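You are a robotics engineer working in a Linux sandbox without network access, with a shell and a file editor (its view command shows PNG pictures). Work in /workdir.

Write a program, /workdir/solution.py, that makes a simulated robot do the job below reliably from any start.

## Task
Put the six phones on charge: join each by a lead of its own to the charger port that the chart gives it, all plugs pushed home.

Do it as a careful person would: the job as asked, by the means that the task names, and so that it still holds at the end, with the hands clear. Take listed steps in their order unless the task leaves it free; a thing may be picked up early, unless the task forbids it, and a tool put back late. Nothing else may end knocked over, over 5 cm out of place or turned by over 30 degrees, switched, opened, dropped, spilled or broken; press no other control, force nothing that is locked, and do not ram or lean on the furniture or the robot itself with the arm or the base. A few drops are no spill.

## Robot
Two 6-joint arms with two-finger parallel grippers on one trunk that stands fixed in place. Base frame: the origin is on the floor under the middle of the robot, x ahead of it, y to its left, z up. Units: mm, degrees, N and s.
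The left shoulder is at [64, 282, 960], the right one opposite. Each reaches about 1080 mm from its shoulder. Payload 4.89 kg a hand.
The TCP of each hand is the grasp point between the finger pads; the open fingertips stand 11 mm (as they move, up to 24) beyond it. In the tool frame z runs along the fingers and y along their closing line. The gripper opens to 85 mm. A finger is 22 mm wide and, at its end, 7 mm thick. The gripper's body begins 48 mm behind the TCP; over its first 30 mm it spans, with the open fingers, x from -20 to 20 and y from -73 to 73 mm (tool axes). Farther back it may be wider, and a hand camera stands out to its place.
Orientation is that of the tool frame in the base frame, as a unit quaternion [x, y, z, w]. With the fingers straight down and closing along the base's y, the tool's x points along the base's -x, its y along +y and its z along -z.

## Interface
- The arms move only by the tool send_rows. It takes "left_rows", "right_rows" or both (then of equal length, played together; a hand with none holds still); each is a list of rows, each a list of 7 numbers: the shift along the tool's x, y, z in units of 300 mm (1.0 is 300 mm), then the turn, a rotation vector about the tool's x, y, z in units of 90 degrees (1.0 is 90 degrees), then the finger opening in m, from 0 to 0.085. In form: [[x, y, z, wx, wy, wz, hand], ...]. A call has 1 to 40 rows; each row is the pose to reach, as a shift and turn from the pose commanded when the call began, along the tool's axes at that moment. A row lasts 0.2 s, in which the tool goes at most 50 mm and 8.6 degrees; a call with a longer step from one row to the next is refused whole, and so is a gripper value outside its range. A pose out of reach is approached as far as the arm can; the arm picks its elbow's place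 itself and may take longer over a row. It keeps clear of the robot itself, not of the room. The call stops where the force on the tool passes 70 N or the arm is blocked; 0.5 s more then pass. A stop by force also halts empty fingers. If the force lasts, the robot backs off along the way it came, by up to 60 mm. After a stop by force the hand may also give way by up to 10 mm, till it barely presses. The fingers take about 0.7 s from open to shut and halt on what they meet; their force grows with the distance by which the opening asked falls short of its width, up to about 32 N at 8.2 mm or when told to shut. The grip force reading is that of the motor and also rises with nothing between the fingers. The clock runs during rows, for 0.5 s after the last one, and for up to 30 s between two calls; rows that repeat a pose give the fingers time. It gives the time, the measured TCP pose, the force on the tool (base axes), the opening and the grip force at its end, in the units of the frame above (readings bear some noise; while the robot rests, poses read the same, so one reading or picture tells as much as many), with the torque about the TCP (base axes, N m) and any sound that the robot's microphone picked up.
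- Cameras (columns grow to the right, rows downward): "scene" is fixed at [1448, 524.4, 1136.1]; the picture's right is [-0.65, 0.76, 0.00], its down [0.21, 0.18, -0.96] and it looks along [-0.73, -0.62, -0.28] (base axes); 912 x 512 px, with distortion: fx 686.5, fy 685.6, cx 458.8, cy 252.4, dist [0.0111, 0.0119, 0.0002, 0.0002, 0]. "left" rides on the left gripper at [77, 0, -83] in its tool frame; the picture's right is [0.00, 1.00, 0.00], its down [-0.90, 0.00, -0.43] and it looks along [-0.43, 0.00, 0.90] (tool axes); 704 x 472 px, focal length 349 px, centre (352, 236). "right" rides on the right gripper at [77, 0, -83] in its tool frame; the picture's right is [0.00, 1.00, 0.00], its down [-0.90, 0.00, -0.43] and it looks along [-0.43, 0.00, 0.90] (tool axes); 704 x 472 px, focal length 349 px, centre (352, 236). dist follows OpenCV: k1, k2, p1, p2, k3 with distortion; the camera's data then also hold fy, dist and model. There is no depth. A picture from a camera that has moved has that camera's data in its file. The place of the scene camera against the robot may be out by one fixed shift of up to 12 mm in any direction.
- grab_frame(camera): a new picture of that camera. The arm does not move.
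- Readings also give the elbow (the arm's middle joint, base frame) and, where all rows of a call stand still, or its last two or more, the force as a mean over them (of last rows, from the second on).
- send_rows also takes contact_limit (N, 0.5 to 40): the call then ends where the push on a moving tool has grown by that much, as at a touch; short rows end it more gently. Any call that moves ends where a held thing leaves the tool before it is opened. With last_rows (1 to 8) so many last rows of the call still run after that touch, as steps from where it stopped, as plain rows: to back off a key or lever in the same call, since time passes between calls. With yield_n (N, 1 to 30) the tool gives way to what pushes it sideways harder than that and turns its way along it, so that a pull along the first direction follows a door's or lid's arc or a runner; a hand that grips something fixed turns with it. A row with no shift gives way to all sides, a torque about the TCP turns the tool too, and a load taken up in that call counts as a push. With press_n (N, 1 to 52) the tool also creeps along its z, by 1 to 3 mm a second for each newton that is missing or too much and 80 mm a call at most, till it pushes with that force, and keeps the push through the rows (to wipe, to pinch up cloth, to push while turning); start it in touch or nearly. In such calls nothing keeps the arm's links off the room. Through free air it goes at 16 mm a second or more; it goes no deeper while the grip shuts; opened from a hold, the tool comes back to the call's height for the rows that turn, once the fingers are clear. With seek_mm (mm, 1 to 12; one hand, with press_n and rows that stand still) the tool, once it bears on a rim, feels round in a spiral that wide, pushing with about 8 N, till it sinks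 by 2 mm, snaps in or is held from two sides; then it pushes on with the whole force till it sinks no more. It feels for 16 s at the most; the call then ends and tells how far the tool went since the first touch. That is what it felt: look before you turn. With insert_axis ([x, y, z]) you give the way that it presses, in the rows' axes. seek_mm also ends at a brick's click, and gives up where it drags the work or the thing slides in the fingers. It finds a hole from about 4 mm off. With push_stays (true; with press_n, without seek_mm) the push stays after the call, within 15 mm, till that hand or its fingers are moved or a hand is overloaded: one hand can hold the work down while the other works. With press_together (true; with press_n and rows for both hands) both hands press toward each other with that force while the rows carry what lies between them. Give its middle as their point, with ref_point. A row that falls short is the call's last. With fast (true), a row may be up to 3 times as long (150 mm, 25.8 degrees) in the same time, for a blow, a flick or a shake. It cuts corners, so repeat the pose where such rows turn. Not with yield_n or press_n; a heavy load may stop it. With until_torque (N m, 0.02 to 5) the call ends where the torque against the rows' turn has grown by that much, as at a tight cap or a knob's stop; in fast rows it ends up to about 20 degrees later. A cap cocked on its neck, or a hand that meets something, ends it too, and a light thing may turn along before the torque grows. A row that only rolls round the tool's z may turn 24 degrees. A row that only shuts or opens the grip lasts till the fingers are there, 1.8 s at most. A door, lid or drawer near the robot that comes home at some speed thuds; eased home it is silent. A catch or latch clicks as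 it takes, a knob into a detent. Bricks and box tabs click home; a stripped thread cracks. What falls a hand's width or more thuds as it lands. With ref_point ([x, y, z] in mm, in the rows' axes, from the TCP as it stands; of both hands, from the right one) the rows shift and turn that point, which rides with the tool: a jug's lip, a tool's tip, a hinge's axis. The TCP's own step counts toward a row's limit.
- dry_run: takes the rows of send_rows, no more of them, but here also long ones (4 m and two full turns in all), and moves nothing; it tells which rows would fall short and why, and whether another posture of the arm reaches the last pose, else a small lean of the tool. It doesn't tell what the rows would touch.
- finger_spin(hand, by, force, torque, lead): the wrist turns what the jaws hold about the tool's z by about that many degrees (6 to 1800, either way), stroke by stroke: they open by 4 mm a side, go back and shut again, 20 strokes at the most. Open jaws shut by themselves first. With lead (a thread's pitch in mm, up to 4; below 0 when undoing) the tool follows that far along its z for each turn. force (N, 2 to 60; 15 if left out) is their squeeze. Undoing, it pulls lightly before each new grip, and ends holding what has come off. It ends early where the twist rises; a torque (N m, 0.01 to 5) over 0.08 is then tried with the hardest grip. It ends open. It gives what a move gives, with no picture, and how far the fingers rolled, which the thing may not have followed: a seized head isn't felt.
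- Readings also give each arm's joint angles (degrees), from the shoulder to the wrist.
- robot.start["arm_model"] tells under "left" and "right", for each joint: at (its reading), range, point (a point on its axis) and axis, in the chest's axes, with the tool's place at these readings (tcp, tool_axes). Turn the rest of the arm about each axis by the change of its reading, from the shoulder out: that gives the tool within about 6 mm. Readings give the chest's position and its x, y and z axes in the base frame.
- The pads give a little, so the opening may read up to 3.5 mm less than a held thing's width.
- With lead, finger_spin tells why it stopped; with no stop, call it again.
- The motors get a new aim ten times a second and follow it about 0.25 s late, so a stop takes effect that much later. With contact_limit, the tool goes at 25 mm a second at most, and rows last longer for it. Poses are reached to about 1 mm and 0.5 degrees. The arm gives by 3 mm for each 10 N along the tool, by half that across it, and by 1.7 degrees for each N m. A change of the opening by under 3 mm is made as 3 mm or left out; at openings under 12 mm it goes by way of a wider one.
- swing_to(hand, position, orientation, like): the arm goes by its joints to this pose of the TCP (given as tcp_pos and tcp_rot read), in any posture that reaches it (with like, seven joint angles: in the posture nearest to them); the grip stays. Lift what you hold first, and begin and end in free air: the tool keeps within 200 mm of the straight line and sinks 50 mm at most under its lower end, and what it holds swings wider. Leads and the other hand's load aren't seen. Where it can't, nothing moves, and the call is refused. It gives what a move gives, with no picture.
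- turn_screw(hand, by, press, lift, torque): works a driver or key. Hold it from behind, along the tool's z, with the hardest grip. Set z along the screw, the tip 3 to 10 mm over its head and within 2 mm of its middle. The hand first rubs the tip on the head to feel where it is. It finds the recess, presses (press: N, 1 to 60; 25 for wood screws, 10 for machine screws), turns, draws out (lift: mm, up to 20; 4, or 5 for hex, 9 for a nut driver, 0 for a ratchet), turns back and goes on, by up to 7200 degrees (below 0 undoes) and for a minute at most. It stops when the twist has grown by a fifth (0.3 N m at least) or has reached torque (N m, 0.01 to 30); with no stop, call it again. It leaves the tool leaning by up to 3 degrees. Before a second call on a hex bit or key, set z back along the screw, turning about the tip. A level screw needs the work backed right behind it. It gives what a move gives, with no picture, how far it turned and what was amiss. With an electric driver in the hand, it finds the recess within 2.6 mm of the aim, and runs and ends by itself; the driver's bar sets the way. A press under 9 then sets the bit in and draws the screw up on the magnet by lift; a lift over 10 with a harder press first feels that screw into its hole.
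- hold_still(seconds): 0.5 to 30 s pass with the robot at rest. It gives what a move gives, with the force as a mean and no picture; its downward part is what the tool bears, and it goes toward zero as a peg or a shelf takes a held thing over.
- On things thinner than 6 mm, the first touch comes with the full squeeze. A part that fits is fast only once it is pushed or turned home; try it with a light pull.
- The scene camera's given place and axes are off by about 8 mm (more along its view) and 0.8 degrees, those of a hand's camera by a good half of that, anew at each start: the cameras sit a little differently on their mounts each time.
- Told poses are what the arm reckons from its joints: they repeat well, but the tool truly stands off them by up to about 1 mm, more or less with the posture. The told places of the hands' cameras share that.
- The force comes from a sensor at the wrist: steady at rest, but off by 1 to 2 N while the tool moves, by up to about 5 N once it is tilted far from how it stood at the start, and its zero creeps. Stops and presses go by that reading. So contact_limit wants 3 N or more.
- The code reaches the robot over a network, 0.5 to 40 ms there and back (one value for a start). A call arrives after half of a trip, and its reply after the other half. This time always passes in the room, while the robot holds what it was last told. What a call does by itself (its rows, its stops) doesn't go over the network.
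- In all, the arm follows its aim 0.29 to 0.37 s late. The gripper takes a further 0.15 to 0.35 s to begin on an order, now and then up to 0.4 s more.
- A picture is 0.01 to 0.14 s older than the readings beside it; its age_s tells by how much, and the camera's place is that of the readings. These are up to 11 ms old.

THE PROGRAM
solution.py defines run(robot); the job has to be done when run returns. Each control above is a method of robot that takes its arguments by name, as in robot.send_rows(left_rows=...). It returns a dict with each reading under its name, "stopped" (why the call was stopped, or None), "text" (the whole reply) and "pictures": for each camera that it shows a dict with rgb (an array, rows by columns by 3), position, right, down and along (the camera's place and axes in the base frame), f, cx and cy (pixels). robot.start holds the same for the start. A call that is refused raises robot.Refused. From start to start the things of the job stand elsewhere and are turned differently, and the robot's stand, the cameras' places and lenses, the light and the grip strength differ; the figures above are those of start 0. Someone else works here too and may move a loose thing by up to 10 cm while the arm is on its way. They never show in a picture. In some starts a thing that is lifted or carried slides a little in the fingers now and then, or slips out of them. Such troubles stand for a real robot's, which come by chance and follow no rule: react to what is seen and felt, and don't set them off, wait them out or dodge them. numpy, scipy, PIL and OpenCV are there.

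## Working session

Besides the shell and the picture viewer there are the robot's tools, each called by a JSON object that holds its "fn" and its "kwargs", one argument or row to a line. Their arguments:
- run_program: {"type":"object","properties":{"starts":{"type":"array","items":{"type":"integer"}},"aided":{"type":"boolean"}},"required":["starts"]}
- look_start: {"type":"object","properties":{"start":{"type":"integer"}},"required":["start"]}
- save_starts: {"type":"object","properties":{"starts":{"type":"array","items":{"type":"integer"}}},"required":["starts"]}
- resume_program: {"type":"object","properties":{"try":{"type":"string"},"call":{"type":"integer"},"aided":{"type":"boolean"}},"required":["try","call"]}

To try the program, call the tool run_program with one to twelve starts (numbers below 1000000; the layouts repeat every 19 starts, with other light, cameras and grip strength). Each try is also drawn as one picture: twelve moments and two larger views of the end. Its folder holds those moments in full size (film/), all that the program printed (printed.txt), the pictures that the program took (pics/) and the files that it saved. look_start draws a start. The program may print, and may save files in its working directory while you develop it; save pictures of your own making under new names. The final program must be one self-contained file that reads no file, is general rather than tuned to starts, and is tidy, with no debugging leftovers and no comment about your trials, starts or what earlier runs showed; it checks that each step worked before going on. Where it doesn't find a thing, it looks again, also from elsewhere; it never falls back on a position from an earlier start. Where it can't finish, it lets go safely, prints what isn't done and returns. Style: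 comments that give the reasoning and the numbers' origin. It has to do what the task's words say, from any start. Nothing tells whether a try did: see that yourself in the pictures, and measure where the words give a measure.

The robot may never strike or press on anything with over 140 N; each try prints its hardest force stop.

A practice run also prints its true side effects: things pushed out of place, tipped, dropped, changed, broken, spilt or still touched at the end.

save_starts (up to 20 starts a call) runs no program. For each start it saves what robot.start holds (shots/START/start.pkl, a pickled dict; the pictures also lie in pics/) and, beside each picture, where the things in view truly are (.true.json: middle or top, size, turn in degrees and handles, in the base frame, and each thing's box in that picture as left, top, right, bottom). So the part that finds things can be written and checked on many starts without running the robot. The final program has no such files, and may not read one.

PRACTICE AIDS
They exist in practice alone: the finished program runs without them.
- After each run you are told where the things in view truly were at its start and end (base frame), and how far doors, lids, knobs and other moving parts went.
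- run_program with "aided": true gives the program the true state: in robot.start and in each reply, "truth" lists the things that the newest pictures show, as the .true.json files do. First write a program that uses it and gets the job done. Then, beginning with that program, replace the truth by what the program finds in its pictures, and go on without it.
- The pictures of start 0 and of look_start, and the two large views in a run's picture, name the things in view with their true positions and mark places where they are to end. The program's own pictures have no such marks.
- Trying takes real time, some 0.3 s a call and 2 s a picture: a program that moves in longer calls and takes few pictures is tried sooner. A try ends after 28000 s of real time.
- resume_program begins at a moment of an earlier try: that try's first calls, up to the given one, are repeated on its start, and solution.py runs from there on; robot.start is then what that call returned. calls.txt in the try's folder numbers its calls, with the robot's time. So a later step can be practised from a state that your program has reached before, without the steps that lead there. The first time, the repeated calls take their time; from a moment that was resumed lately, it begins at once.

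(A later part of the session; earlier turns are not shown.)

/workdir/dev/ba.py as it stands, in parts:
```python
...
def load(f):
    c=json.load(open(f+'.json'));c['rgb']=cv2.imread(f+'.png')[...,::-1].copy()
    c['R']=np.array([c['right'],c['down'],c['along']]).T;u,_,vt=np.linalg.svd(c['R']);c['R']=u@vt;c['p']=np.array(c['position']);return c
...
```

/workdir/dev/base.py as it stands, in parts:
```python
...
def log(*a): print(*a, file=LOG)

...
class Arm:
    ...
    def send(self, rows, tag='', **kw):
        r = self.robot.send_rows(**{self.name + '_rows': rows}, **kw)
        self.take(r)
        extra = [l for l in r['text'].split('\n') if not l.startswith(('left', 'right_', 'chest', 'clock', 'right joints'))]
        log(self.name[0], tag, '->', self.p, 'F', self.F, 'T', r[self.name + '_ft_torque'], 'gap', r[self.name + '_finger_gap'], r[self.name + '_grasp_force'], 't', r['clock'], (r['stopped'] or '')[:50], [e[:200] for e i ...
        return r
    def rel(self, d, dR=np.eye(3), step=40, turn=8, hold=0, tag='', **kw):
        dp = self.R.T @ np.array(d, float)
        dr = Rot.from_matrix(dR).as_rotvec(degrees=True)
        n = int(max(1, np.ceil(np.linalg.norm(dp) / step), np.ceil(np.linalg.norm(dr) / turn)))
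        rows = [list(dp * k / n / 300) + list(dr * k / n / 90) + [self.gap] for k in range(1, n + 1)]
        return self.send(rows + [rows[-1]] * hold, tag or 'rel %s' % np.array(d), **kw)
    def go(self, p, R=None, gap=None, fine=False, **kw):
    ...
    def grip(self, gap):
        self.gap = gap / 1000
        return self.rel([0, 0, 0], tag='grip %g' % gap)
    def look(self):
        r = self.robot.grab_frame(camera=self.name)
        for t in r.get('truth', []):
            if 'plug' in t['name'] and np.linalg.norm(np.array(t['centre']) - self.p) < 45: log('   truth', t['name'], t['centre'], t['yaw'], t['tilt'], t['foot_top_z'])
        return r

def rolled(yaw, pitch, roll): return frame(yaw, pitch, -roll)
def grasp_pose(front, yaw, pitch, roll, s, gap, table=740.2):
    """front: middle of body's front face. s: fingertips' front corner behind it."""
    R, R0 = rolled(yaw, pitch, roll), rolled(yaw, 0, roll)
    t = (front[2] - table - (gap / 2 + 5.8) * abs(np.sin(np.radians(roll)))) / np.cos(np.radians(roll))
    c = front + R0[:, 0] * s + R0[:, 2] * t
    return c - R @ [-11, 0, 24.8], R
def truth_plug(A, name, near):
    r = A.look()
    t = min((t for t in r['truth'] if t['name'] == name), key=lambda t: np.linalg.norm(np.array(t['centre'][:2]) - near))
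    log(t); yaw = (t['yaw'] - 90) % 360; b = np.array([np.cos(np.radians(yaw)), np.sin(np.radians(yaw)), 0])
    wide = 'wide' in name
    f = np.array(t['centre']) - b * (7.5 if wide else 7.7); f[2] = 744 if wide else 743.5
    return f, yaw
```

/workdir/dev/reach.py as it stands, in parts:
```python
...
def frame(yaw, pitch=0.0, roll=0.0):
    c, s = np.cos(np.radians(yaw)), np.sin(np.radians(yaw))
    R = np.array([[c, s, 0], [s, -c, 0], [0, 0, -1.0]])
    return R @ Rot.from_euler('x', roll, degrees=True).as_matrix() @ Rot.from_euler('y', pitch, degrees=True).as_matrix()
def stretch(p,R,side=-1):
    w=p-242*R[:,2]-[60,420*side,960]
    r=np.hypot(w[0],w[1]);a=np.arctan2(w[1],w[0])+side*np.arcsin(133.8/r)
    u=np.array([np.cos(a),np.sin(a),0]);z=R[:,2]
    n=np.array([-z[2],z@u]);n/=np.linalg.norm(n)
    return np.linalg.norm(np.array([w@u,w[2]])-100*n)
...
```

```bash
cd /workdir; cat dev/ba.py; cat dev/reach.py; cat dev/e7.py; cat dev/mont.py
```

```text
import json,numpy as np,cv2,sys,time,glob
from scipy.optimize import least_squares
from scipy.spatial.transform import Rotation as Rot
def load(f):
    c=json.load(open(f+'.json'));c['rgb']=cv2.imread(f+'.png')[...,::-1].copy()
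    c['R']=np.array([c['right'],c['down'],c['along']]).T;u,_,vt=np.linalg.svd(c['R']);c['R']=u@vt;c['p']=np.array(c['position']);return c
def matches(cs):
    sift=cv2.SIFT_create(1500,contrastThreshold=0.015);fs=[]
    for c in cs:
        g=cv2.cvtColor(c['rgb'],cv2.COLOR_RGB2GRAY);m=np.full(g.shape,255,'u1')
        cv2.fillPoly(m,[np.array([[0,400],[140,370],[195,285],[255,285],[255,472],[0,472]]),np.array([[704,400],[564,370],[509,285],[455,285],[455,472],[704,472]])],0)
        k,d=sift.detectAndCompute(g,m);fs.append((np.array([x.pt for x in k]),d))
    out=[]
    for i in range(len(cs)):
        for j in range(i):
            ms=cv2.BFMatcher().knnMatch(fs[i][1],fs[j][1],k=2)
            for a,b in ms:
                if a.distance<0.75*b.distance: out.append([i,j,*fs[i][0][a.queryIdx],*fs[j][0][a.trainIdx]])
    return np.array(out)
def rays(cs,idx,uv,x):
    f=348.8*(1+x[6]);n=(uv-[352+x[8],236+x[9]])/f;n=n*(1+x[7]*(n**2).sum(1,keepdims=True))
    d=np.c_[n,np.ones(len(n))]@Rot.from_rotvec(x[3:6]).as_matrix().T;d/=np.linalg.norm(d,axis=1,keepdims=True)
    R=np.array([c['R'] for c in cs])[idx];p=np.array([c['p'] for c in cs])[idx]
    return p+R@x[:3],np.einsum('nij,nj->ni',R,d)
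def res(x,cs,M):
    o1,d1=rays(cs,M[:,0].astype(int),M[:,2:4],x);o2,d2=rays(cs,M[:,1].astype(int),M[:,4:6],x)
    b=o2-o1;n1=np.cross(b,d1);n2=np.cross(b,d2)
    e=(n1*d2).sum(1);return 348.8*e/np.sqrt((n1**2).sum(1)+(n2**2).sum(1))
if __name__=='__main__':
    cs=[load(f[:-4]) for f in sys.argv[1:]]
    t=time.time();M=matches(cs);print(len(M),time.time()-t)
    for free in ([0,1,2,3,4,5],[0,1,2,3,4,5,6],[0,1,2,3,4,5,6,7],[0,1,2,3,4,5,6,7,8,9]):
        x=np.zeros(10);x[8:]=-0.5
        def full(y): z=x.copy();z[free]=y;return z
        y=x[free]
        for thr in (12,4,1.5):
            K=M[abs(res(full(y),cs,M))<thr]
            s=least_squares(lambda y:res(full(y),cs,K),y,loss='soft_l1',f_scale=0.3,x_scale=np.array([1,1,1,.003,.003,.003,.003,.01,1,1])[free]);y=s.x
        z=full(y);print(len(K),'t',z[:3].round(2),'r',np.degrees(z[3:6]).round(3),'f,k,c',z[6:].round(4),'med',np.median(abs(s.fun)).round(3))
import numpy as np,pickle
from scipy.spatial.transform import Rotation as Rot
def frame(yaw, pitch=0.0, roll=0.0):
    c, s = np.cos(np.radians(yaw)), np.sin(np.radians(yaw))
    R = np.array([[c, s, 0], [s, -c, 0], [0, 0, -1.0]])
    return R @ Rot.from_euler('x', roll, degrees=True).as_matrix() @ Rot.from_euler('y', pitch, degrees=True).as_matrix()
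def stretch(p,R,side=-1):
    w=p-242*R[:,2]-[60,420*side,960]
    r=np.hypot(w[0],w[1]);a=np.arctan2(w[1],w[0])+side*np.arcsin(133.8/r)
    u=np.array([np.cos(a),np.sin(a),0]);z=R[:,2]
    n=np.array([-z[2],z@u]);n/=np.linalg.norm(n)
    return np.linalg.norm(np.array([w@u,w[2]])-100*n)
if __name__=='__main__':
    s=pickle.load(open('shots/0/start.pkl','rb'));m=s['arm_model']['right'];P=np.array(m['point']);A=np.array(m['axis'])
    print('upper',np.linalg.norm(np.cross(P[3]-P[1],A[1])),'fore',np.linalg.norm(np.cross(P[4]-P[3],A[1])),'lat',(P[6]-P[0])@A[1],'w',np.linalg.norm(P[6]-P[5]),'tool',np.linalg.norm(P[6]-m['tcp']))
    print(frame(90,10,15)[:,2])
    print('check', stretch(np.array([666.2,-222.9,1047.5]),frame(180)), np.linalg.norm(np.cross(P[4]-P[1],A[1])))
    for name,x,y,z in [('red0',989.5,-125,810),('red worst',1000,-115,810),('red4',992,-216,810),('blue worst',922,-115,810),('p1',925,-67,767)]:
        for pitch in (-15,0,10,20,30):
            out=[]
            for lim in (815,810,805):
                for roll in np.arange(0,40,.5):
                    R=frame(90,pitch,-roll);p=np.array([x,y+24,z])-21*R[:,2]
                    if stretch(p,R)<lim:break
                out.append(roll)
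            print(name,pitch,out)
def run(robot):
    L, A = Arm(robot, 'left'), Arm(robot, 'right')
    still = lambda n: [[0, 0, 0, 0, 0, 0, A.gap]] * n
    def press(tag, n=10, **kw):
        r = A.send(still(n), tag, press_n=20, insert_axis=list(A.R.T @ [0, -1, 0]), **kw); A.look(); return r
    A.go([850, -35, 850], frame(90), gap=16)
    f, yaw = truth_plug(A, 'small black plug', [888, -30])
    p, R = grasp_pose(f, yaw, 20, 12, 6, 16)
    A.go(p + [0, 0, 20], R); A.look()
    A.go(p + [0, 0, 0.3], R, hold=1); A.look(); A.grip(0); A.look()
    off = A.R.T @ (f - A.p)
    A.rel([0, 0, 85]); A.look()
    R = rolled(90, 20, 12)
    tgt = np.array([989.9, -125.4 + 6.5 + 4, 809.7]) - R @ off
    A.go(tgt + [0, 15, 10], R); A.go(tgt, R, hold=2); A.look()
    r = press('press')
    if 'snap' not in r['text']:
        r = press('yield', yield_n=1.5)
    A.rel([0, 25, 0], step=2); A.look()
    A.go(tgt + [0.8, 0, -0.5], R, hold=2); A.look()
    try: r = press('yield', yield_n=1.5)
    except robot.Refused as e: log(e)
    A.rel([0, 25, 0], step=2); A.look()
    A.go(p + [0, 0, 85], rolled(yaw, 20, 12)); A.go(p + [0, 0, 1], rolled(yaw, 20, 12)); A.grip(20); A.rel([0, 0, 60])
    # rake
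    A.grip(0)
    R = rolled(100, 0, 36)
    tip = np.array([1033, -15, 740.5 + 5.8 * np.sin(np.radians(36))])
    A.go(tip + [-20, 0, 40] - 24.8 * R[:, 2], R); A.look()
    A.go(tip + [0, 0, 12] - 24.8 * R[:, 2], R); A.look()
    A.rel([0, 0, -12], step=4); A.look()
    for k in range(3):
        A.rel([-22, -5, 0], step=8); A.look()
    A.rel([0, 0, 60]); A.go([850, 0, 950], frame(90, 15), gap=85); A.look()
import sys,cv2,numpy as np
def mont(files,out,cols=2,scale=1.0,crop=None,gamma=1):
    ims=[]
    for f in files:
        im=cv2.imread(f)
        im=(255*(im/255.)**gamma).astype("u1")
        if crop: im=im[crop[1]:crop[3],crop[0]:crop[2]]
        im=cv2.resize(im,None,fx=scale,fy=scale,interpolation=cv2.INTER_CUBIC if scale>1 else cv2.INTER_AREA)
        cv2.putText(im,f.split('/')[-1][:-4],(5,18),0,0.55,(0,255,255),1)
        ims.append(im)
    h=max(i.shape[0] for i in ims);w=max(i.shape[1] for i in ims)
    ims=[cv2.copyMakeBorder(i,0,h-i.shape[0],0,w-i.shape[1],0) for i in ims]
    while len(ims)%cols: ims.append(np.zeros_like(ims[0]))
    cv2.imwrite(out,np.vstack([np.hstack(ims[k:k+cols]) for k in range(0,len(ims),cols)]),[cv2.IMWRITE_JPEG_QUALITY,92])
if __name__=='__main__':
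    import argparse
    a=argparse.ArgumentParser();a.add_argument('files',nargs='+');a.add_argument('-o',default='tmp/m.jpg');a.add_argument('-c',type=int,default=2);a.add_argument('-s',type=float,default=1);a.add_argument('--crop',type=int,nargs=4)
    a.add_argument("-g",type=float,default=1);a=a.parse_args();mont(a.files,a.o,a.c,a.s,a.crop,a.g)
```

View /workdir/start0/pics/000_scene.png

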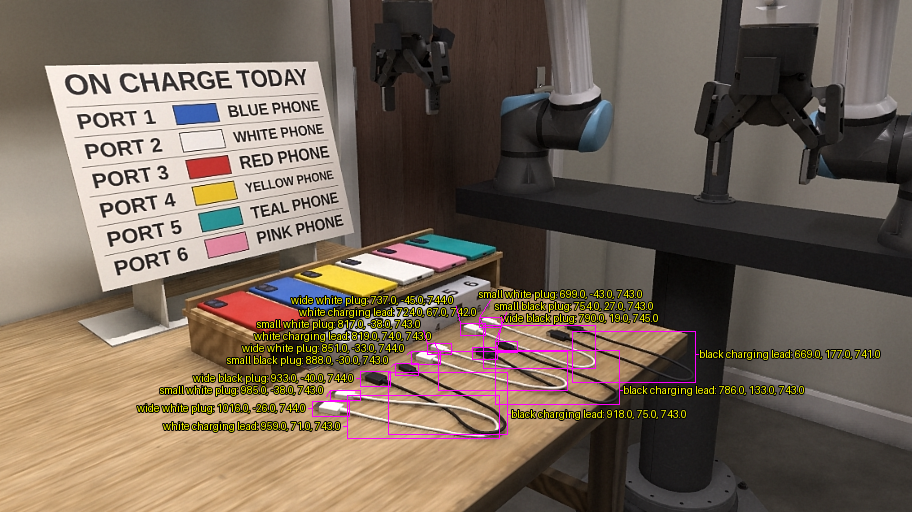

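```bash
cd /workdir; ls runs/003_start1/pics runs/008_start0/pics; cat dev/e2.py | head -40; python3 dev/mont.py runs/003_start{1,2,3,4,5,6}/pics/006_right.png -c 2 -o tmp/m.jpg
```

```text
runs/003_start1/pics:
000_left.json
000_left.png
000_right.json
000_right.png
000_scene.json
000_scene.png
003_right.json
003_right.png
006_right.json
006_right.png
008_right.json
008_right.png

runs/008_start0/pics:
000_left.json
000_left.png
000_right.json
000_right.png
000_scene.json
000_scene.png
002_right.json
002_right.png
004_right.json
004_right.png
007_right.json
007_right.png
009_right.json
009_right.png
011_right.json
011_right.png
015_right.json
015_right.png
017_right.json
017_right.png
020_right.json
020_right.png
022_right.json
022_right.png
024_right.json
024_right.png
027_right.json
027_right.png
029_right.json
029_right.png
038_right.json
038_right.png
040_right.json
040_right.png
042_right.json
042_right.png
044_right.json
044_right.png
047_right.json
047_right.png
049_right.json
049_right.png
052_right.json
052_right.png
def run(robot):
    L, Rr = Arm(robot, 'left'), Arm(robot, 'right')
    Rr.go([600, -200, 1080], frame(135))
    Rr.go([780, -120, 1040], frame(90)); Rr.look()
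    Rr.go([780, 0, 1000], frame(90, 10)); Rr.look()
    Rr.go([780, -60, 880], frame(90, -20)); Rr.look()
```

View /workdir/tmp/m.jpg

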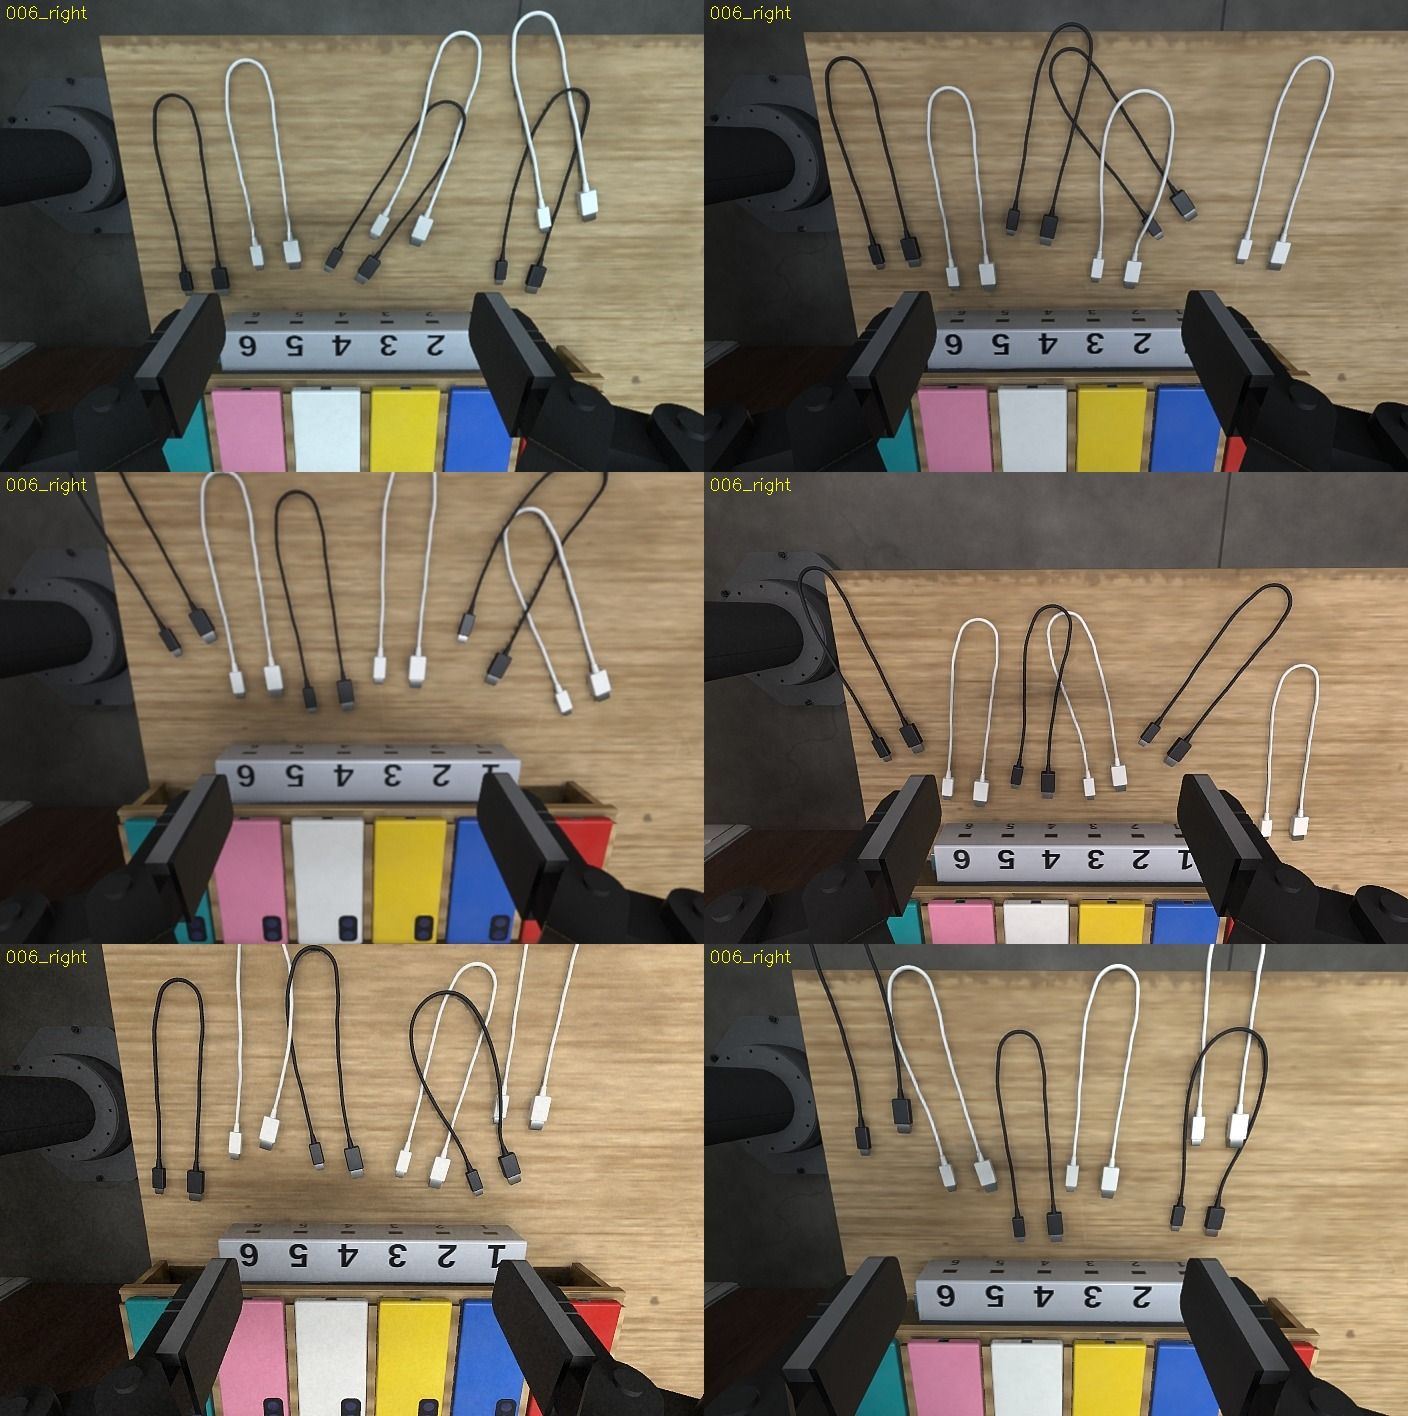

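```bash
cd /workdir; cat runs/006_start0/log.txt | cut -c1-220 | head -60; ls runs/006_start0/pics | grep right.png | tr '\n' ' '; python3 - <<'E'
import json,glob,numpy as np
for s in range(19):
    seen={}
    for f in glob.glob(f'shots/{s}/pics/*.true.json'):
        d=json.load(open(f)); d=d if isinstance(d,list) else d.get('things',d)
        for t in d:
            if 'plug' in t['name']: seen[tuple(t['centre'])]=t
    L=sorted(seen.values(),key=lambda t:t['centre'][0])
    print(s,len(L),' '.join('%s%s(%d,%d,%d,t%d)'%(t['name'][0],t['name'].split()[1][0],t['centre'][0],t['centre'][1],(t['yaw']-90)%360,t['tilt']) for t in L[-4:]), 'tilts',sorted(set(int(t['tilt']) for t in L)))
E
```

```text
r go [737. -38. 850.] -> [736.5 -37.8 850. ] F [ 0.2 -0.3  0.1] T [0.05, 0.03, 0.0] gap 27.9 0.1 t 3.1  
r go [737.4 -37.5 765.5] -> [737.5 -37.8 765.3] F [ 0.1 -0.2  0.7] T [0.01, 0.02, 0.02] gap 27.6 0.1 t 4.7  
r grip 0 -> [737.6 -37.8 765.3] F [ 0.1 -0.3  0.5] T [0.04, 0.02, 0.01] gap 16.0 31.9 t 6.0  
r go [722.5 -40.  800. ] -> [721.9 -40.  800.2] F [-0.3 -0.2 -0.2] T [0.04, -0.02, 0.0] gap 16.0 31.9 t 6.9  
r go [723.2 -50.6 788.4] -> [724.1 -50.2 788.5] F [ 0.1 -0.1  0.4] T [0.02, 0.02, 0.02] gap 16.0 31.9 t 8.0  
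   truth wide white plug [724.0, -57.0, 767.0] -180.0 90 [763.0, 771.0]
r press -> [723.  -64.1 787.8] F [ 0.9 19.4 -4.4] T [0.49, 0.0, -0.02] gap 16.0 32.0 t 11.7  ['heard: snap']
   truth wide white plug [723.0, -71.0, 766.0] -180.0 88 [762.0, 771.0]
r rel [0.  1.5 0. ] -> [723.  -64.  787.8] F [-0.1 15.6 -4.4] T [0.39, 0.06, -0.04] gap 16.0 31.4 t 12.7  
r rel [0.  1.5 0. ] -> [723.  -64.  787.7] F [ 1.2 13.2 -4.4] T [0.4, 0.01, -0.02] gap 16.0 31.6 t 13.6  
r rel [0.  1.5 0. ] -> [723.  -63.9 787.7] F [ 0.6  9.6 -4.2] T [0.29, 0.03, -0.02] gap 16.0 32.0 t 14.5  
r rel [0.  1.5 0. ] -> [723.1 -63.8 787.6] F [-0.2  5.8 -3.5] T [0.2, 0.0, -0.03] gap 16.0 32.2 t 15.4  
r rel [0.  1.5 0. ] -> [723.1 -63.7 787.5] F [ 0.2  0.2 -3.3] T [0.1, 0.03, -0.03] gap 16.0 31.8 t 16.3  
r rel [0.  1.5 0. ] -> [723.1 -63.6 787.4] F [-0.3 -3.6 -2.3] T [0.0, 0.05, -0.03] gap 16.0 31.9 t 17.3  
r rel [0.  1.5 0. ] -> [723.3 -63.6 787.4] F [-1.1 -7.3 -1.9] T [-0.05, 0.08, -0.02] gap 16.0 32.2 t 18.2  
r rel [0.  1.5 0. ] -> [723.4 -63.2 787.4] F [ -1.6 -10.3  -1.4] T [-0.11, 0.12, -0.04] gap 16.0 32.1 t 19.1  
r rel [0.  1.5 0. ] -> [723.5 -61.7 787.3] F [ -2.  -10.2  -0.8] T [-0.21, 0.08, -0.05] gap 16.0 31.3 t 20.0  
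r rel [0.  1.5 0. ] -> [723.7 -60.8 787.5] F [ -0.9 -10.4  -1.3] T [-0.16, 0.04, -0.04] gap 16.0 31.8 t 20.9  
   truth wide white plug [723.0, -68.0, 766.0] -180.0 90 [762.0, 770.0]
OFFSET [2, 0, 1]
r go [725.2 -50.6 789.4] -> [725.1 -46.  790.8] F [-0.4 -0.4  0. ] T [0.05, -0.05, -0.01] gap 16.0 31.9 t 22.1  ['heard: pop']
r seek -> [723.1 -63.2 790.7] F [-0.1  2.1 -0.4] T [-0.01, 0.25, 0.03] gap 16.0 32.0 t 31.8 stopped in row 5 (right hand): it sank and bears a ['the right tool went since the first touch: [-1.6, -8.2, -0.2]']
   truth wide white plug [723.0, -66.0, 768.0] 180.0 80 [762.0, 775.0]
r rel [ 0 20  0] -> [723.1 -43.7 791.1] F [-0.2 -0.4 -0.4] T [0.06, -0.02, -0.01] gap 16.0 31.5 t 34.0  
OFFSET [-1.5, 0, -2]
r go [721.7 -50.6 786.4] -> [721.8 -50.4 786.5] F [-0.1 -0.2 -0.1] T [0.04, 0.01, -0.01] gap 16.0 31.9 t 35.3  
r seek -> [722.7 -65.3 788. ] F [ 0.1  1.3 -0.6] T [0.04, -0.02, -0.02] gap 16.0 31.9 t 41.0 stopped in row 5 (right hand): it sank and bears a ['the right tool went since the first touch: [1.4, -10.3, 1.4]', 'heard: sna
   truth wide white plug [723.0, -70.0, 766.0] -180.0 88 [762.0, 771.0]
r grip 26 -> [722.7 -65.2 788. ] F [ 0.  -0.4 -0.1] T [0.06, 0.02, -0.01] gap 26.0 0.2 t 42.3  
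   truth wide white plug [723.0, -70.0, 766.0] -180.0 88 [762.0, 771.0]
r rel [ 0  0 40] -> [722.1 -65.9 827.7] F [ 0.3 -0.1 -0.5] T [0.02, 0.05, 0.0] gap 26.0 0.1 t 43.5  
r go [699. -35. 850.] -> [699.2 -34.4 850.3] F [ 0.2 -0.5  0. ] T [0.06, 0.06, 0.0] gap 22.8 0.1 t 45.3  
{'name': 'small white plug', 'centre': [699.0, -44.0, 743.0], 'size': [12.0, 7.0, 28.0], 'yaw': -177.0, 'tilt': 90, 'foot_top_z': [740.0, 747.0]}
r go [698.63 -37.01 815.5 ] -> [698.6 -37.9 815.3] F [-0.3  0.1  0.1] T [-0.05, -0.05, 0.0] gap 22.8 0.0 t 46.3  
r go [698.63 -37.01 765.5 ] -> [698.5 -36.9 765.6] F [-0.3  0.1  0.3] T [0.0, 0.0, 0.0] gap 22.8 0.0 t 47.6  
r grip 0 -> [698.5 -36.9 765.6] F [ 0.1 -0.1  0.2] T [0.0, 0.04, 0.01] gap 12.0 31.4 t 48.9  
   truth wide white plug [724.0, -70.0, 765.0] 177.0 96 [759.0, 770.0]
   truth small white plug [699.0, -44.0, 743.0] -177.0 90 [740.0, 747.0]
r rel [ 0  0 80] -> [698.9 -36.5 845.8] F [ 0.3 -0.1 -0.1] T [0.01, 0.06, 0.0] gap 12.0 31.5 t 50.0  
r go [600. -90. 845.] -> [599.3 -90.  845.5] F [0.  0.3 0.2] T [-0.05, 0.01, 0.0] gap 12.0 32.1 t 51.4  
   truth small white plug [599.0, -97.0, 823.0] 180.0 90 [820.0, 827.0]
r go [ 599.8 -101.3  832. ] -> [ 600.5 -101.   832.1] F [ 0.2 -0.4  0.1] T [0.06, 0.03, 0.01] gap 12.0 32.1 t 52.5  
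   truth small white plug [600.0, -108.0, 810.0] -180.0 90 [806.0, 813.0]
r seek -> [ 601.7 -107.4  831. ] F [-5.3  1.6 -0.7] T [0.14, 0.14, -0.1] gap 12.0 31.1 t 70.2  ['the right tool went since the first touch: [1.0, -1.5, -0.6]']
   truth small white plug [601.0, -114.0, 809.0] 179.0 90 [806.0, 812.0]
r rel [0.  1.5 0. ] -> [ 601.7 -107.3  831. ] F [-6.4 -0.9 -0.9] T [0.07, 0.15, -0.12] gap 12.0 31.7 t 71.2  
r rel [0.  1.5 0. ] -> [ 603.7 -105.   831.9] F [ 0.1 -0.2  0. ] T [0.02, 0.01, 0.01] gap 12.0 32.0 t 72.1  
r rel [0.  1.5 0. ] -> [ 603.7 -103.8  831.7] F [ 0.2 -0.2 -0.1] T [0.03, 0.03, 0.0] gap 12.0 31.7 t 73.0  
r rel [0.  1.5 0. ] -> [ 603.7 -102.4  831.6] F [ 0.4 -0.3  0.2] T [0.04, 0.05, -0.01] gap 12.0 32.0 t 73.9  
r rel [0.  1.5 0. ] -> [ 603.6 -100.9  831.5] F [-0.1 -0.8  0. ] T [0.11, -0.01, 0.0] gap 12.0 31.8 t 74.8  
r rel [0.  1.5 0. ] -> [603.6 -98.7 831.4] F [-0.3 -0.4  0. ] T [0.06, -0.03, 0.0] gap 12.0 31.5 t 75.8  
r rel [0.  1.5 0. ] -> [603.5 -97.3 831.4] F [0.5 0.  0.3] T [-0.03, 0.06, 0.0] gap 12.0 32.0 t 76.7  
r rel [0.  1.5 0. ] -> [603.8 -95.9 831.5] F [ 0.1 -0.2  0.1] T [0.02, 0.0, 0.0] gap 12.0 31.4 t 77.6  
r rel [0.  1.5 0. ] -> [603.8 -94.4 831.4] F [ 0.  -0.3  0.2] T [0.04, -0.01, 0.01] gap 12.0 32.3 t 78.5  
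r rel [0.  1.5 0. ] -> [604.1 -93.  832.3] F [-0.3 -0.3 -0.3] T [0.06, -0.03, 0.0] gap 12.0 32.1 t 79.4  
r go [ 599.8 -101.3  832. ] -> [ 599.  -101.5  831.3] F [-0.3 -0.1  0. ] T [0.04, -0.03, 0.01] gap 12.0 31.6 t 80.5  
   truth small white plug [599.0, -108.0, 809.0] 180.0 91 [806.0, 813.0]
r rel [ 0.  -1.5  0. ] -> [ 599.8 -102.3  831.2] F [0.1 0.  0. ] T [0.03, 0.02, 0.03] gap 12.0 31.6 t 81.5  
r rel [ 0.  -1.5  0. ] -> [ 599.7 -103.6  831. ] F [ 0.4  0.3 -1.4] T [0.04, 0.04, 0.01] gap 12.0 31.9 t 82.4  
r rel [ 0.  -1.5  0. ] -> [ 599.4 -105.   831.3] F [ 0.1  2.9 -1.1] T [0.12, 0.0, 0.0] gap 12.0 31.8 t 83.3  
000_right.png 007_right.png 010_right.png 022_right.png 026_right.png 031_right.png 033_right.png 035_right.png 037_right.png 042_right.png 046_right.png 048_right.png 051_right.png 064_right.png 082_right.png 084_right.png 087_right.png 0 10 sb(888,-30,86,t90) wb(933,-40,96,t90) sw(985,-38,114,t90) ww(1016,-26,110,t90) tilts [86, 90]
1 10 sb(944,-81,89,t90) wb(981,-89,80,t90) sw(982,-22,106,t89) ww(1025,-8,108,t87) tilts [87, 88, 89, 90]
2 10 sb(882,-33,127,t90) wb(912,-10,127,t90) sw(980,-60,83,t90) ww(1017,-64,83,t90) tilts [90]
3 10 sb(891,45,77,t90) wb(927,4,68,t87) sw(1001,-32,117,t90) ww(1035,-13,115,t90) tilts [87, 90]
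4 10 sb(877,-67,57,t90) wb(909,-88,57,t90) sw(1021,-185,94,t90) ww(1059,-183,94,t90) tilts [90]
5 10 sb(903,-31,114,t90) sw(920,44,86,t90) wb(937,-16,114,t90) ww(958,41,86,t90) tilts [90]
6 10 sb(908,-78,86,t90) sw(918,13,91,t90) wb(946,-81,86,t90) ww(956,13,91,t90) tilts [90]
7 10 sb(902,-1,95,t90) wb(940,2,95,t90) sw(958,72,64,t90) ww(992,55,64,t90) tilts [90]
8 10 sb(900,8,118,t87) wb(934,25,115,t90) sw(976,-44,83,t90) ww(1014,-49,83,t90) tilts [87, 90]
9 10 ww(844,-30,92,t90) wb(874,24,99,t90) sw(1011,-53,88,t90) ww(1049,-54,88,t90) tilts [90]
10 10 sb(890,-43,105,t90) wb(927,-34,105,t90) sw(977,-24,92,t90) ww(1015,-23,92,t90) tilts [87, 90]
11 10 sb(900,-2,102,t88) wb(937,5,103,t90) sw(978,0,83,t90) ww(1016,-5,83,t90) tilts [88, 90]
12 10 sb(890,-15,105,t90) wb(924,-3,115,t90) sw(975,13,120,t90) ww(1008,32,120,t90) tilts [90]
13 10 ww(851,-36,79,t90) wb(876,21,78,t90) sw(974,-57,78,t90) ww(1012,-65,78,t90) tilts [90]
14 10 sb(884,-7,92,t90) wb(922,-5,92,t90) sw(972,11,77,t90) ww(1009,2,77,t90) tilts [90]
15 10 ww(874,-37,87,t90) wb(908,33,107,t90) sw(974,41,104,t90) ww(1011,50,104,t90) tilts [90]
16 10 sb(909,-34,85,t90) wb(947,-37,85,t90) sw(981,-24,94,t90) ww(1018,-21,94,t90) tilts [90]
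17 10 sw(888,-36,80,t90) ww(926,-42,80,t90) sw(963,31,62,t90) ww(996,13,62,t90) tilts [90]
18 10 sb(878,34,110,t90) wb(911,51,107,t90) sw(997,-53,90,t90) ww(1036,-53,90,t90) tilts [90]
```

```bash
cd /workdir; python3 dev/mont.py runs/006_start0/pics/{007,010,046,051}_right.png runs/008_start0/pics/{011,015}_right.png -c 2 -s 3 --crop 240 220 464 380 -g 0.6 -o tmp/m.jpg; python3 - <<'E'
import sys; sys.path.insert(0,'dev')
from reach import *
for name,x,y,z in [('red0',989.5,-125,810),('red worst',1000,-115,810),('red4',992,-216,810),('blue worst',922,-115,810),('p1',925,-67,767),('p1 0',915,-77,767),('p2',877,-67,767)]:
    out=[]
    for pitch in (0,5,10,15,20,25,30,45,60):
        for roll in np.arange(0,40,.5):
            R=frame(90,pitch,-roll);p=np.array([x,y+12,z])-21*R[:,2]
            if stretch(p,R)<812:break
        out.append((pitch,float(roll)))
    print(name,out)
E
```

```text
red0 [(0, 15.0), (5, 13.5), (10, 12.0), (15, 10.5), (20, 9.5), (25, 8.5), (30, 7.5), (45, 5.5), (60, 5.0)]
red worst [(0, 18.5), (5, 16.5), (10, 15.0), (15, 13.5), (20, 12.5), (25, 11.5), (30, 10.5), (45, 9.0), (60, 10.5)]
red4 [(0, 9.5), (5, 8.5), (10, 7.5), (15, 6.5), (20, 6.0), (25, 5.0), (30, 4.5), (45, 4.0), (60, 5.5)]
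blue worst [(0, 1.0), (5, 0.0), (10, 0.0), (15, 0.0), (20, 0.0), (25, 0.0), (30, 0.0), (45, 0.0), (60, 0.0)]
p1 [(0, 5.0), (5, 3.0), (10, 1.0), (15, 0.0), (20, 0.0), (25, 0.0), (30, 0.0), (45, 0.0), (60, 0.0)]
p1 0 [(0, 2.0), (5, 0.0), (10, 0.0), (15, 0.0), (20, 0.0), (25, 0.0), (30, 0.0), (45, 0.0), (60, 0.0)]
p2 [(0, 0.0), (5, 0.0), (10, 0.0), (15, 0.0), (20, 0.0), (25, 0.0), (30, 0.0), (45, 0.0), (60, 0.0)]
```

View /workdir/tmp/m.jpg

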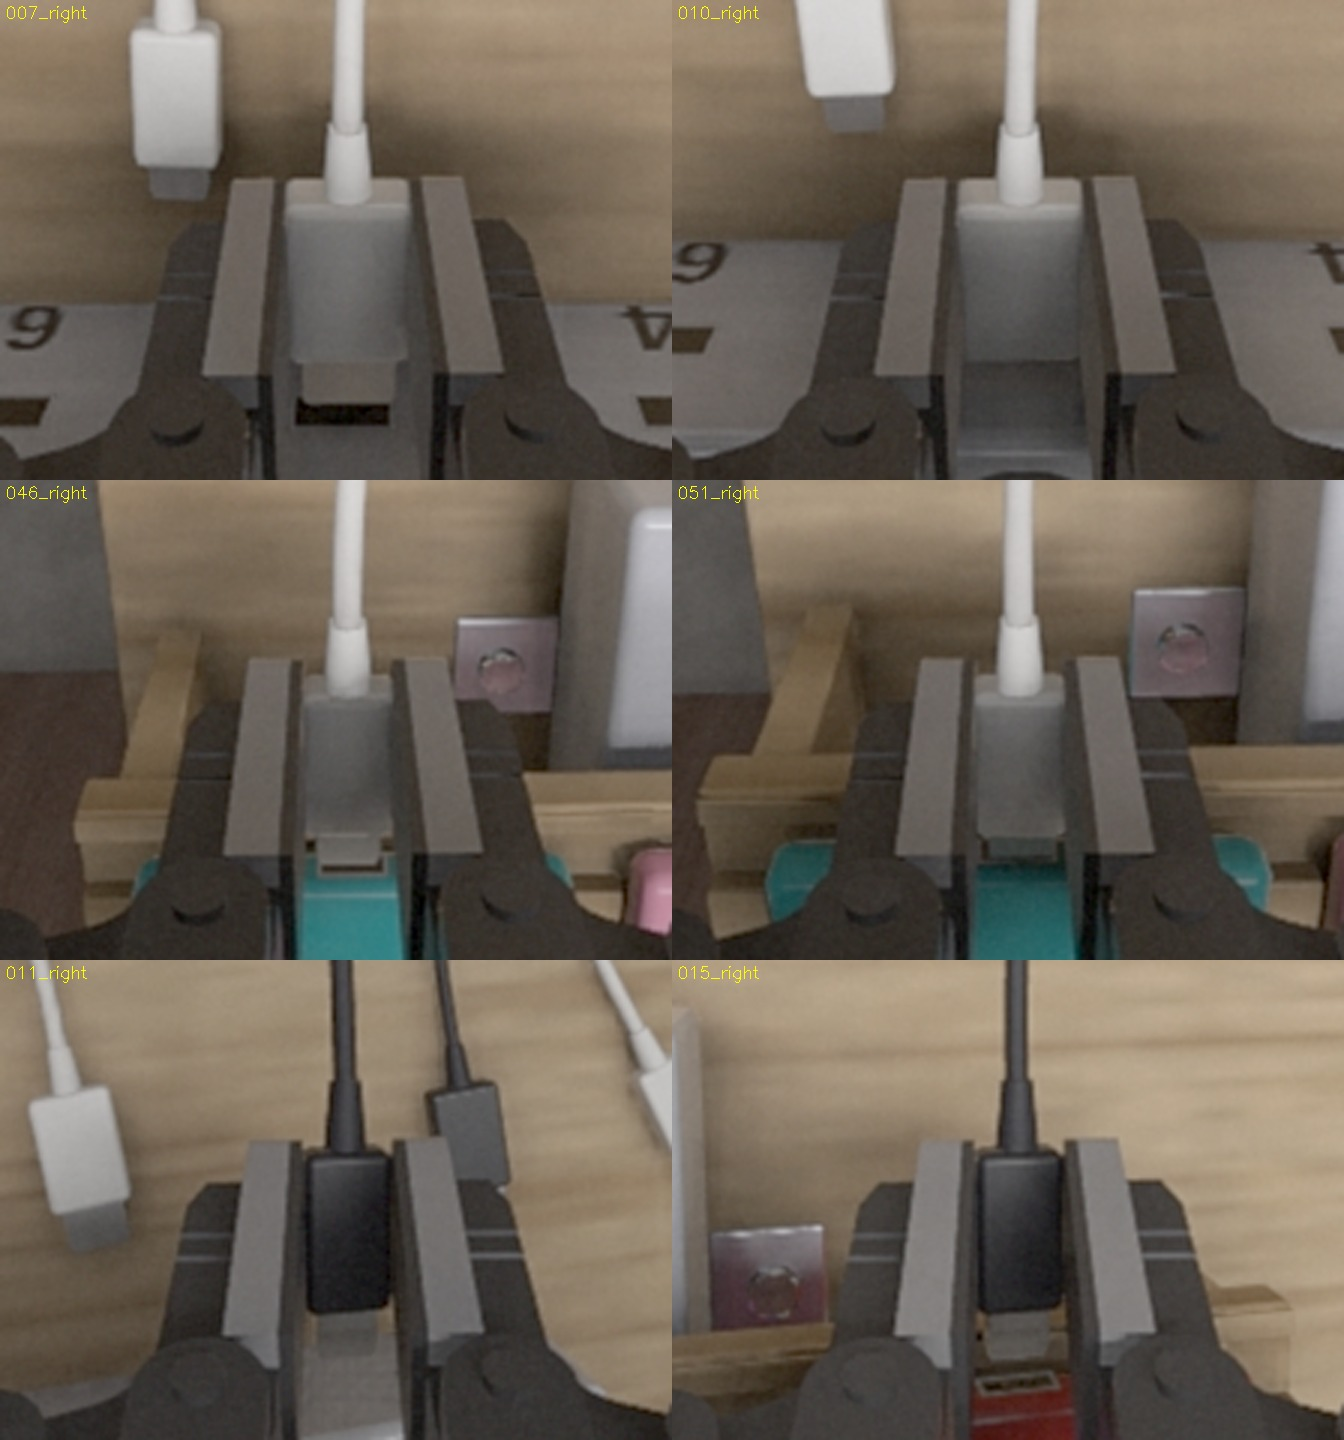

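```bash
cd /workdir
cat > dev/e8.py <<'E'
def run(robot):
    A = Arm(robot, 'right')
    still = lambda n: [[0, 0, 0, 0, 0, 0, A.gap]] * n
    def press(tag, n=10, **kw):
        r = A.send(still(n), tag, press_n=20, insert_axis=list(A.R.T @ [0, -1, 0]), **kw); A.look(); return r
    def unload():
        A.rel([0, A.F[1] / 2.4, 0], step=3)
    A.go([850, -35, 850], frame(90), gap=22)
    f, yaw = truth_plug(A, 'small black plug', [888, -30])
    p, R = grasp_pose(f, yaw, 0, 0, 3, 22)
    A.go(p + [0, 0, 20], R); A.go(p + [0, 0, 0.2], R, hold=1); A.grip(0)
    off = A.R.T @ (f - A.p)
    A.rel([0, 0, 85]); A.look()
    R = frame(90)
    tgt = np.array([833.9, -125.4 + 6.5 + 3, 809.9]) - R @ off
    A.go(tgt + [0, 15, 10], R); A.go(tgt, R, hold=2); A.look()
    r = press('press')
    unload(); A.look()
    front = A.p + A.R @ off
    log('front', front)
    A.grip(24); A.look()
    R = rolled(90, 0, 28)
    off = np.array([-14.0, 0, 14.0])
    A.go(front - R @ off, R, hold=2, step=5); A.look()
    A.grip(0); A.look()
    off = A.R.T @ (front - A.p)
    A.rel([0, 25, 0], step=3); A.look()
    A.send(still(20), 'wait'); A.look()
    tgt = front + [156, 6.5 + 3 + 2, 0] - R @ off
    A.go(tgt + [0, 15, 0], R); A.look(); A.go(tgt, R, hold=2); A.look()
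    r = press('press')
    unload(); A.look()
    A.grip(24); A.look()
    A.go(A.p - 40 * R[:, 2]); A.look()
E
cat dev/base.py dev/e8.py > solution.py
```

```text
(no output)
```

{"fn": "run_program", "kwargs": {
  "starts": [0],
  "aided": true
}}

```text
start 0: the program ran to its end; ended at 37 s after 36 calls; force stops 0; side effects: none; picture: runs/009_start0/film.png
truly, at the start (base frame, mm): white charging lead middle [959.0, 71.0, 743.0]; wide white plug middle [1016.0, -26.0, 744.0], turned -160.0 degrees; small white plug middle [985.0, -38.0, 743.0], turned -156.0 degrees; black charging lead middle [918.0, 75.0, 743.0]; wide black plug middle [933.0, -40.0, 744.0], turned -174.0 degrees; small black plug middle [888.0, -30.0, 743.0], turned 176.0 degrees; white charging lead middle [819.0, 74.0, 743.0]; wide white plug middle [851.0, -33.0, 744.0], turned -174.0 degrees; small white plug middle [817.0, -38.0, 743.0], turned -178.0 degrees; black charging lead middle [786.0, 133.0, 743.0]; wide black plug middle [790.0, 19.0, 745.0], turned 170.0 degrees; small black plug middle [754.0, 27.0, 743.0], turned 171.0 degrees; white charging lead middle [724.0, 67.0, 742.0]; wide white plug middle [737.0, -45.0, 744.0], turned 177.0 degrees; small white plug middle [699.0, -43.0, 743.0], turned 177.0 degrees; black charging lead middle [669.0, 177.0, 741.0]
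truly, at the end (base frame, mm): white charging lead middle [948.0, 61.0, 743.0]; wide white plug middle [1016.0, -26.0, 744.0], turned -156.0 degrees; small white plug middle [989.0, -46.0, 744.0], turned -149.0 degrees; black charging lead middle [1015.0, 8.0, 746.0]; wide black plug middle [923.0, -52.0, 744.0], turned 128.0 degrees; small black plug middle [991.0, -101.0, 744.0], turned 170.0 degrees; white charging lead middle [819.0, 74.0, 743.0]; wide white plug middle [851.0, -33.0, 744.0], turned -174.0 degrees; small white plug middle [817.0, -38.0, 743.0], turned -178.0 degrees; black charging lead middle [786.0, 133.0, 743.0]; wide black plug middle [790.0, 19.0, 745.0], turned 170.0 degrees; small black plug middle [754.0, 27.0, 743.0], turned 171.0 degrees; white charging lead middle [724.0, 67.0, 742.0]; wide white plug middle [737.0, -45.0, 744.0], turned 177.0 degrees; small white plug middle [699.0, -43.0, 743.0], turned 177.0 degrees; black charging lead middle [669.0, 177.0, 741.0]
```

```bash
cd /workdir; cut -c1-200 runs/009_start0/log.txt; python3 dev/mont.py $(ls runs/009_start0/pics/*_right.png | tail -n +4 | head -12) -c 4 -s 1.7 --crop 240 200 464 400 -g 0.6 -o tmp/m.jpg
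```

```text
r go [850. -35. 850.] -> [849.2 -34.9 850.5] F [ 0.4 -0.5  0.2] T [0.09, 0.07, 0.01] gap 22.0 0.1 t 3.2  
{'name': 'small black plug', 'centre': [888.0, -30.0, 743.0], 'size': [12.0, 7.0, 28.0], 'yaw': 176.0, 'tilt': 90, 'foot_top_z': [740.0, 747.0]}
r go [888.44 -23.72 785.  ] -> [888.9 -23.4 784.2] F [0.3 0.  0. ] T [-0.03, 0.03, 0.0] gap 22.0 0.1 t 4.3  
r go [888.44 -23.72 765.2 ] -> [888.3 -23.8 765.6] F [-0.7 -0.3  0.2] T [0.05, -0.08, 0.0] gap 22.0 0.2 t 5.4  
r grip 0 -> [888.3 -23.8 765.5] F [-0.4 -0.2  0.3] T [0.04, -0.06, 0.01] gap 12.0 32.1 t 6.8  
r rel [ 0  0 85] -> [887.6 -23.9 850.8] F [ 0.3 -0.1 -0.5] T [0.02, 0.06, 0.01] gap 12.0 31.5 t 8.2  
   truth small black plug [887.0, -30.0, 828.0] 176.0 92 [824.0, 832.0]
r go [833.77 -87.09 841.96] -> [834.6 -87.6 841.9] F [0.4 0.2 0. ] T [-0.04, 0.07, 0.01] gap 12.0 31.9 t 9.6  
r go [ 833.77 -102.09  831.96] -> [ 833.7 -101.9  832.1] F [-0.1  0.4 -0.1] T [-0.06, 0.01, -0.01] gap 12.0 31.7 t 10.9  
   truth small black plug [834.0, -107.0, 810.0] -180.0 91 [806.0, 813.0]
r press -> [ 833.7 -113.5  831.4] F [ 2.  19.3 -1.2] T [0.45, -0.03, 0.03] gap 12.0 32.3 t 13.7  ['heard: snap']
   truth small black plug [834.0, -119.0, 809.0] -180.0 90 [806.0, 813.0]
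r rel [0.   8.04 0.  ] -> [ 833.8 -113.1  831.2] F [ 0.4  1.8 -1. ] T [0.01, -0.03, 0.03] gap 12.0 31.8 t 15.0  
   truth small black plug [834.0, -118.0, 809.0] 180.0 91 [805.0, 812.0]
front [ 833.82 -126.88  809.12]
r grip 24 -> [ 833.6 -113.   832. ] F [-0.3 -0.1 -0.2] T [0.02, -0.03, 0.0] gap 23.9 0.0 t 16.4  
   truth small black plug [834.0, -118.0, 809.0] -180.0 90 [805.0, 812.0]
r go [ 827.25 -112.88  821.48] -> [ 824.7 -112.4  829. ] F [-9.2  0.4 12.2] T [-0.25, 0.33, -0.16] gap 25.6 3.1 t 18.4  
   truth small black plug [835.0, -118.0, 809.0] 179.0 90 [805.0, 812.0]
r grip 0 -> [ 824.5 -112.   830.4] F [-8.1  0.7 15.4] T [-0.25, 0.34, -0.28] gap 12.7 32.1 t 19.9  
   truth small black plug [835.0, -118.0, 809.0] 179.0 89 [804.0, 814.0]
r rel [ 0 25  0] -> [826.9 -88.4 821.2] F [0.4 0.1 0.7] T [-0.04, 0.12, -0.06] gap 12.7 31.5 t 22.5  ['heard: pop']
   truth small black plug [837.0, -101.0, 800.0] 178.0 104 [792.0, 808.0]
r wait -> [826.9 -88.5 821.3] F [0.2 0.3 0.5] T [-0.06, 0.07, -0.05] gap 12.7 32.0 t 27.2  
   truth small black plug [837.0, -101.0, 800.0] 178.0 104 [792.0, 809.0]
r go [980.43 -85.52 830.38] -> [979.8 -86.2 830.8] F [0.4 0.3 0.1] T [-0.06, 0.08, -0.04] gap 12.7 31.5 t 28.8  
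   truth small black plug [990.0, -99.0, 810.0] 178.0 105 [802.0, 818.0]
r go [ 980.43 -100.52  830.38] -> [980.8 -99.7 830.3] F [-0.1  1.9  0. ] T [-0.09, 0.06, -0.06] gap 12.3 31.9 t 30.1  
   truth small black plug [991.0, -112.0, 809.0] 178.0 105 [801.0, 818.0]
r press -> [ 981.  -101.4  830.9] F [ 1.6 18.9 -0.2] T [0.1, 0.04, 0.11] gap 12.3 32.1 t 32.9  
   truth small black plug [991.0, -113.0, 810.0] 179.0 107 [801.0, 819.0]
r rel [0.   7.88 0.  ] -> [ 981.5 -100.9  830.3] F [-0.1  3.2  0.1] T [-0.06, 0.13, -0.05] gap 12.3 31.2 t 34.2  
   truth small black plug [992.0, -113.0, 809.0] 179.0 107 [800.0, 818.0]
r grip 24 -> [ 981.5 -102.4  830.5] F [0.4 0.8 1. ] T [-0.13, 0.14, -0.08] gap 23.9 0.0 t 35.6  
r go [ 962.72 -102.4   865.82] -> [ 962.5 -101.9  865.1] F [ 0.4  0.6 -0.1] T [-0.11, 0.07, -0.07] gap 23.9 0.1 t 36.5  
```

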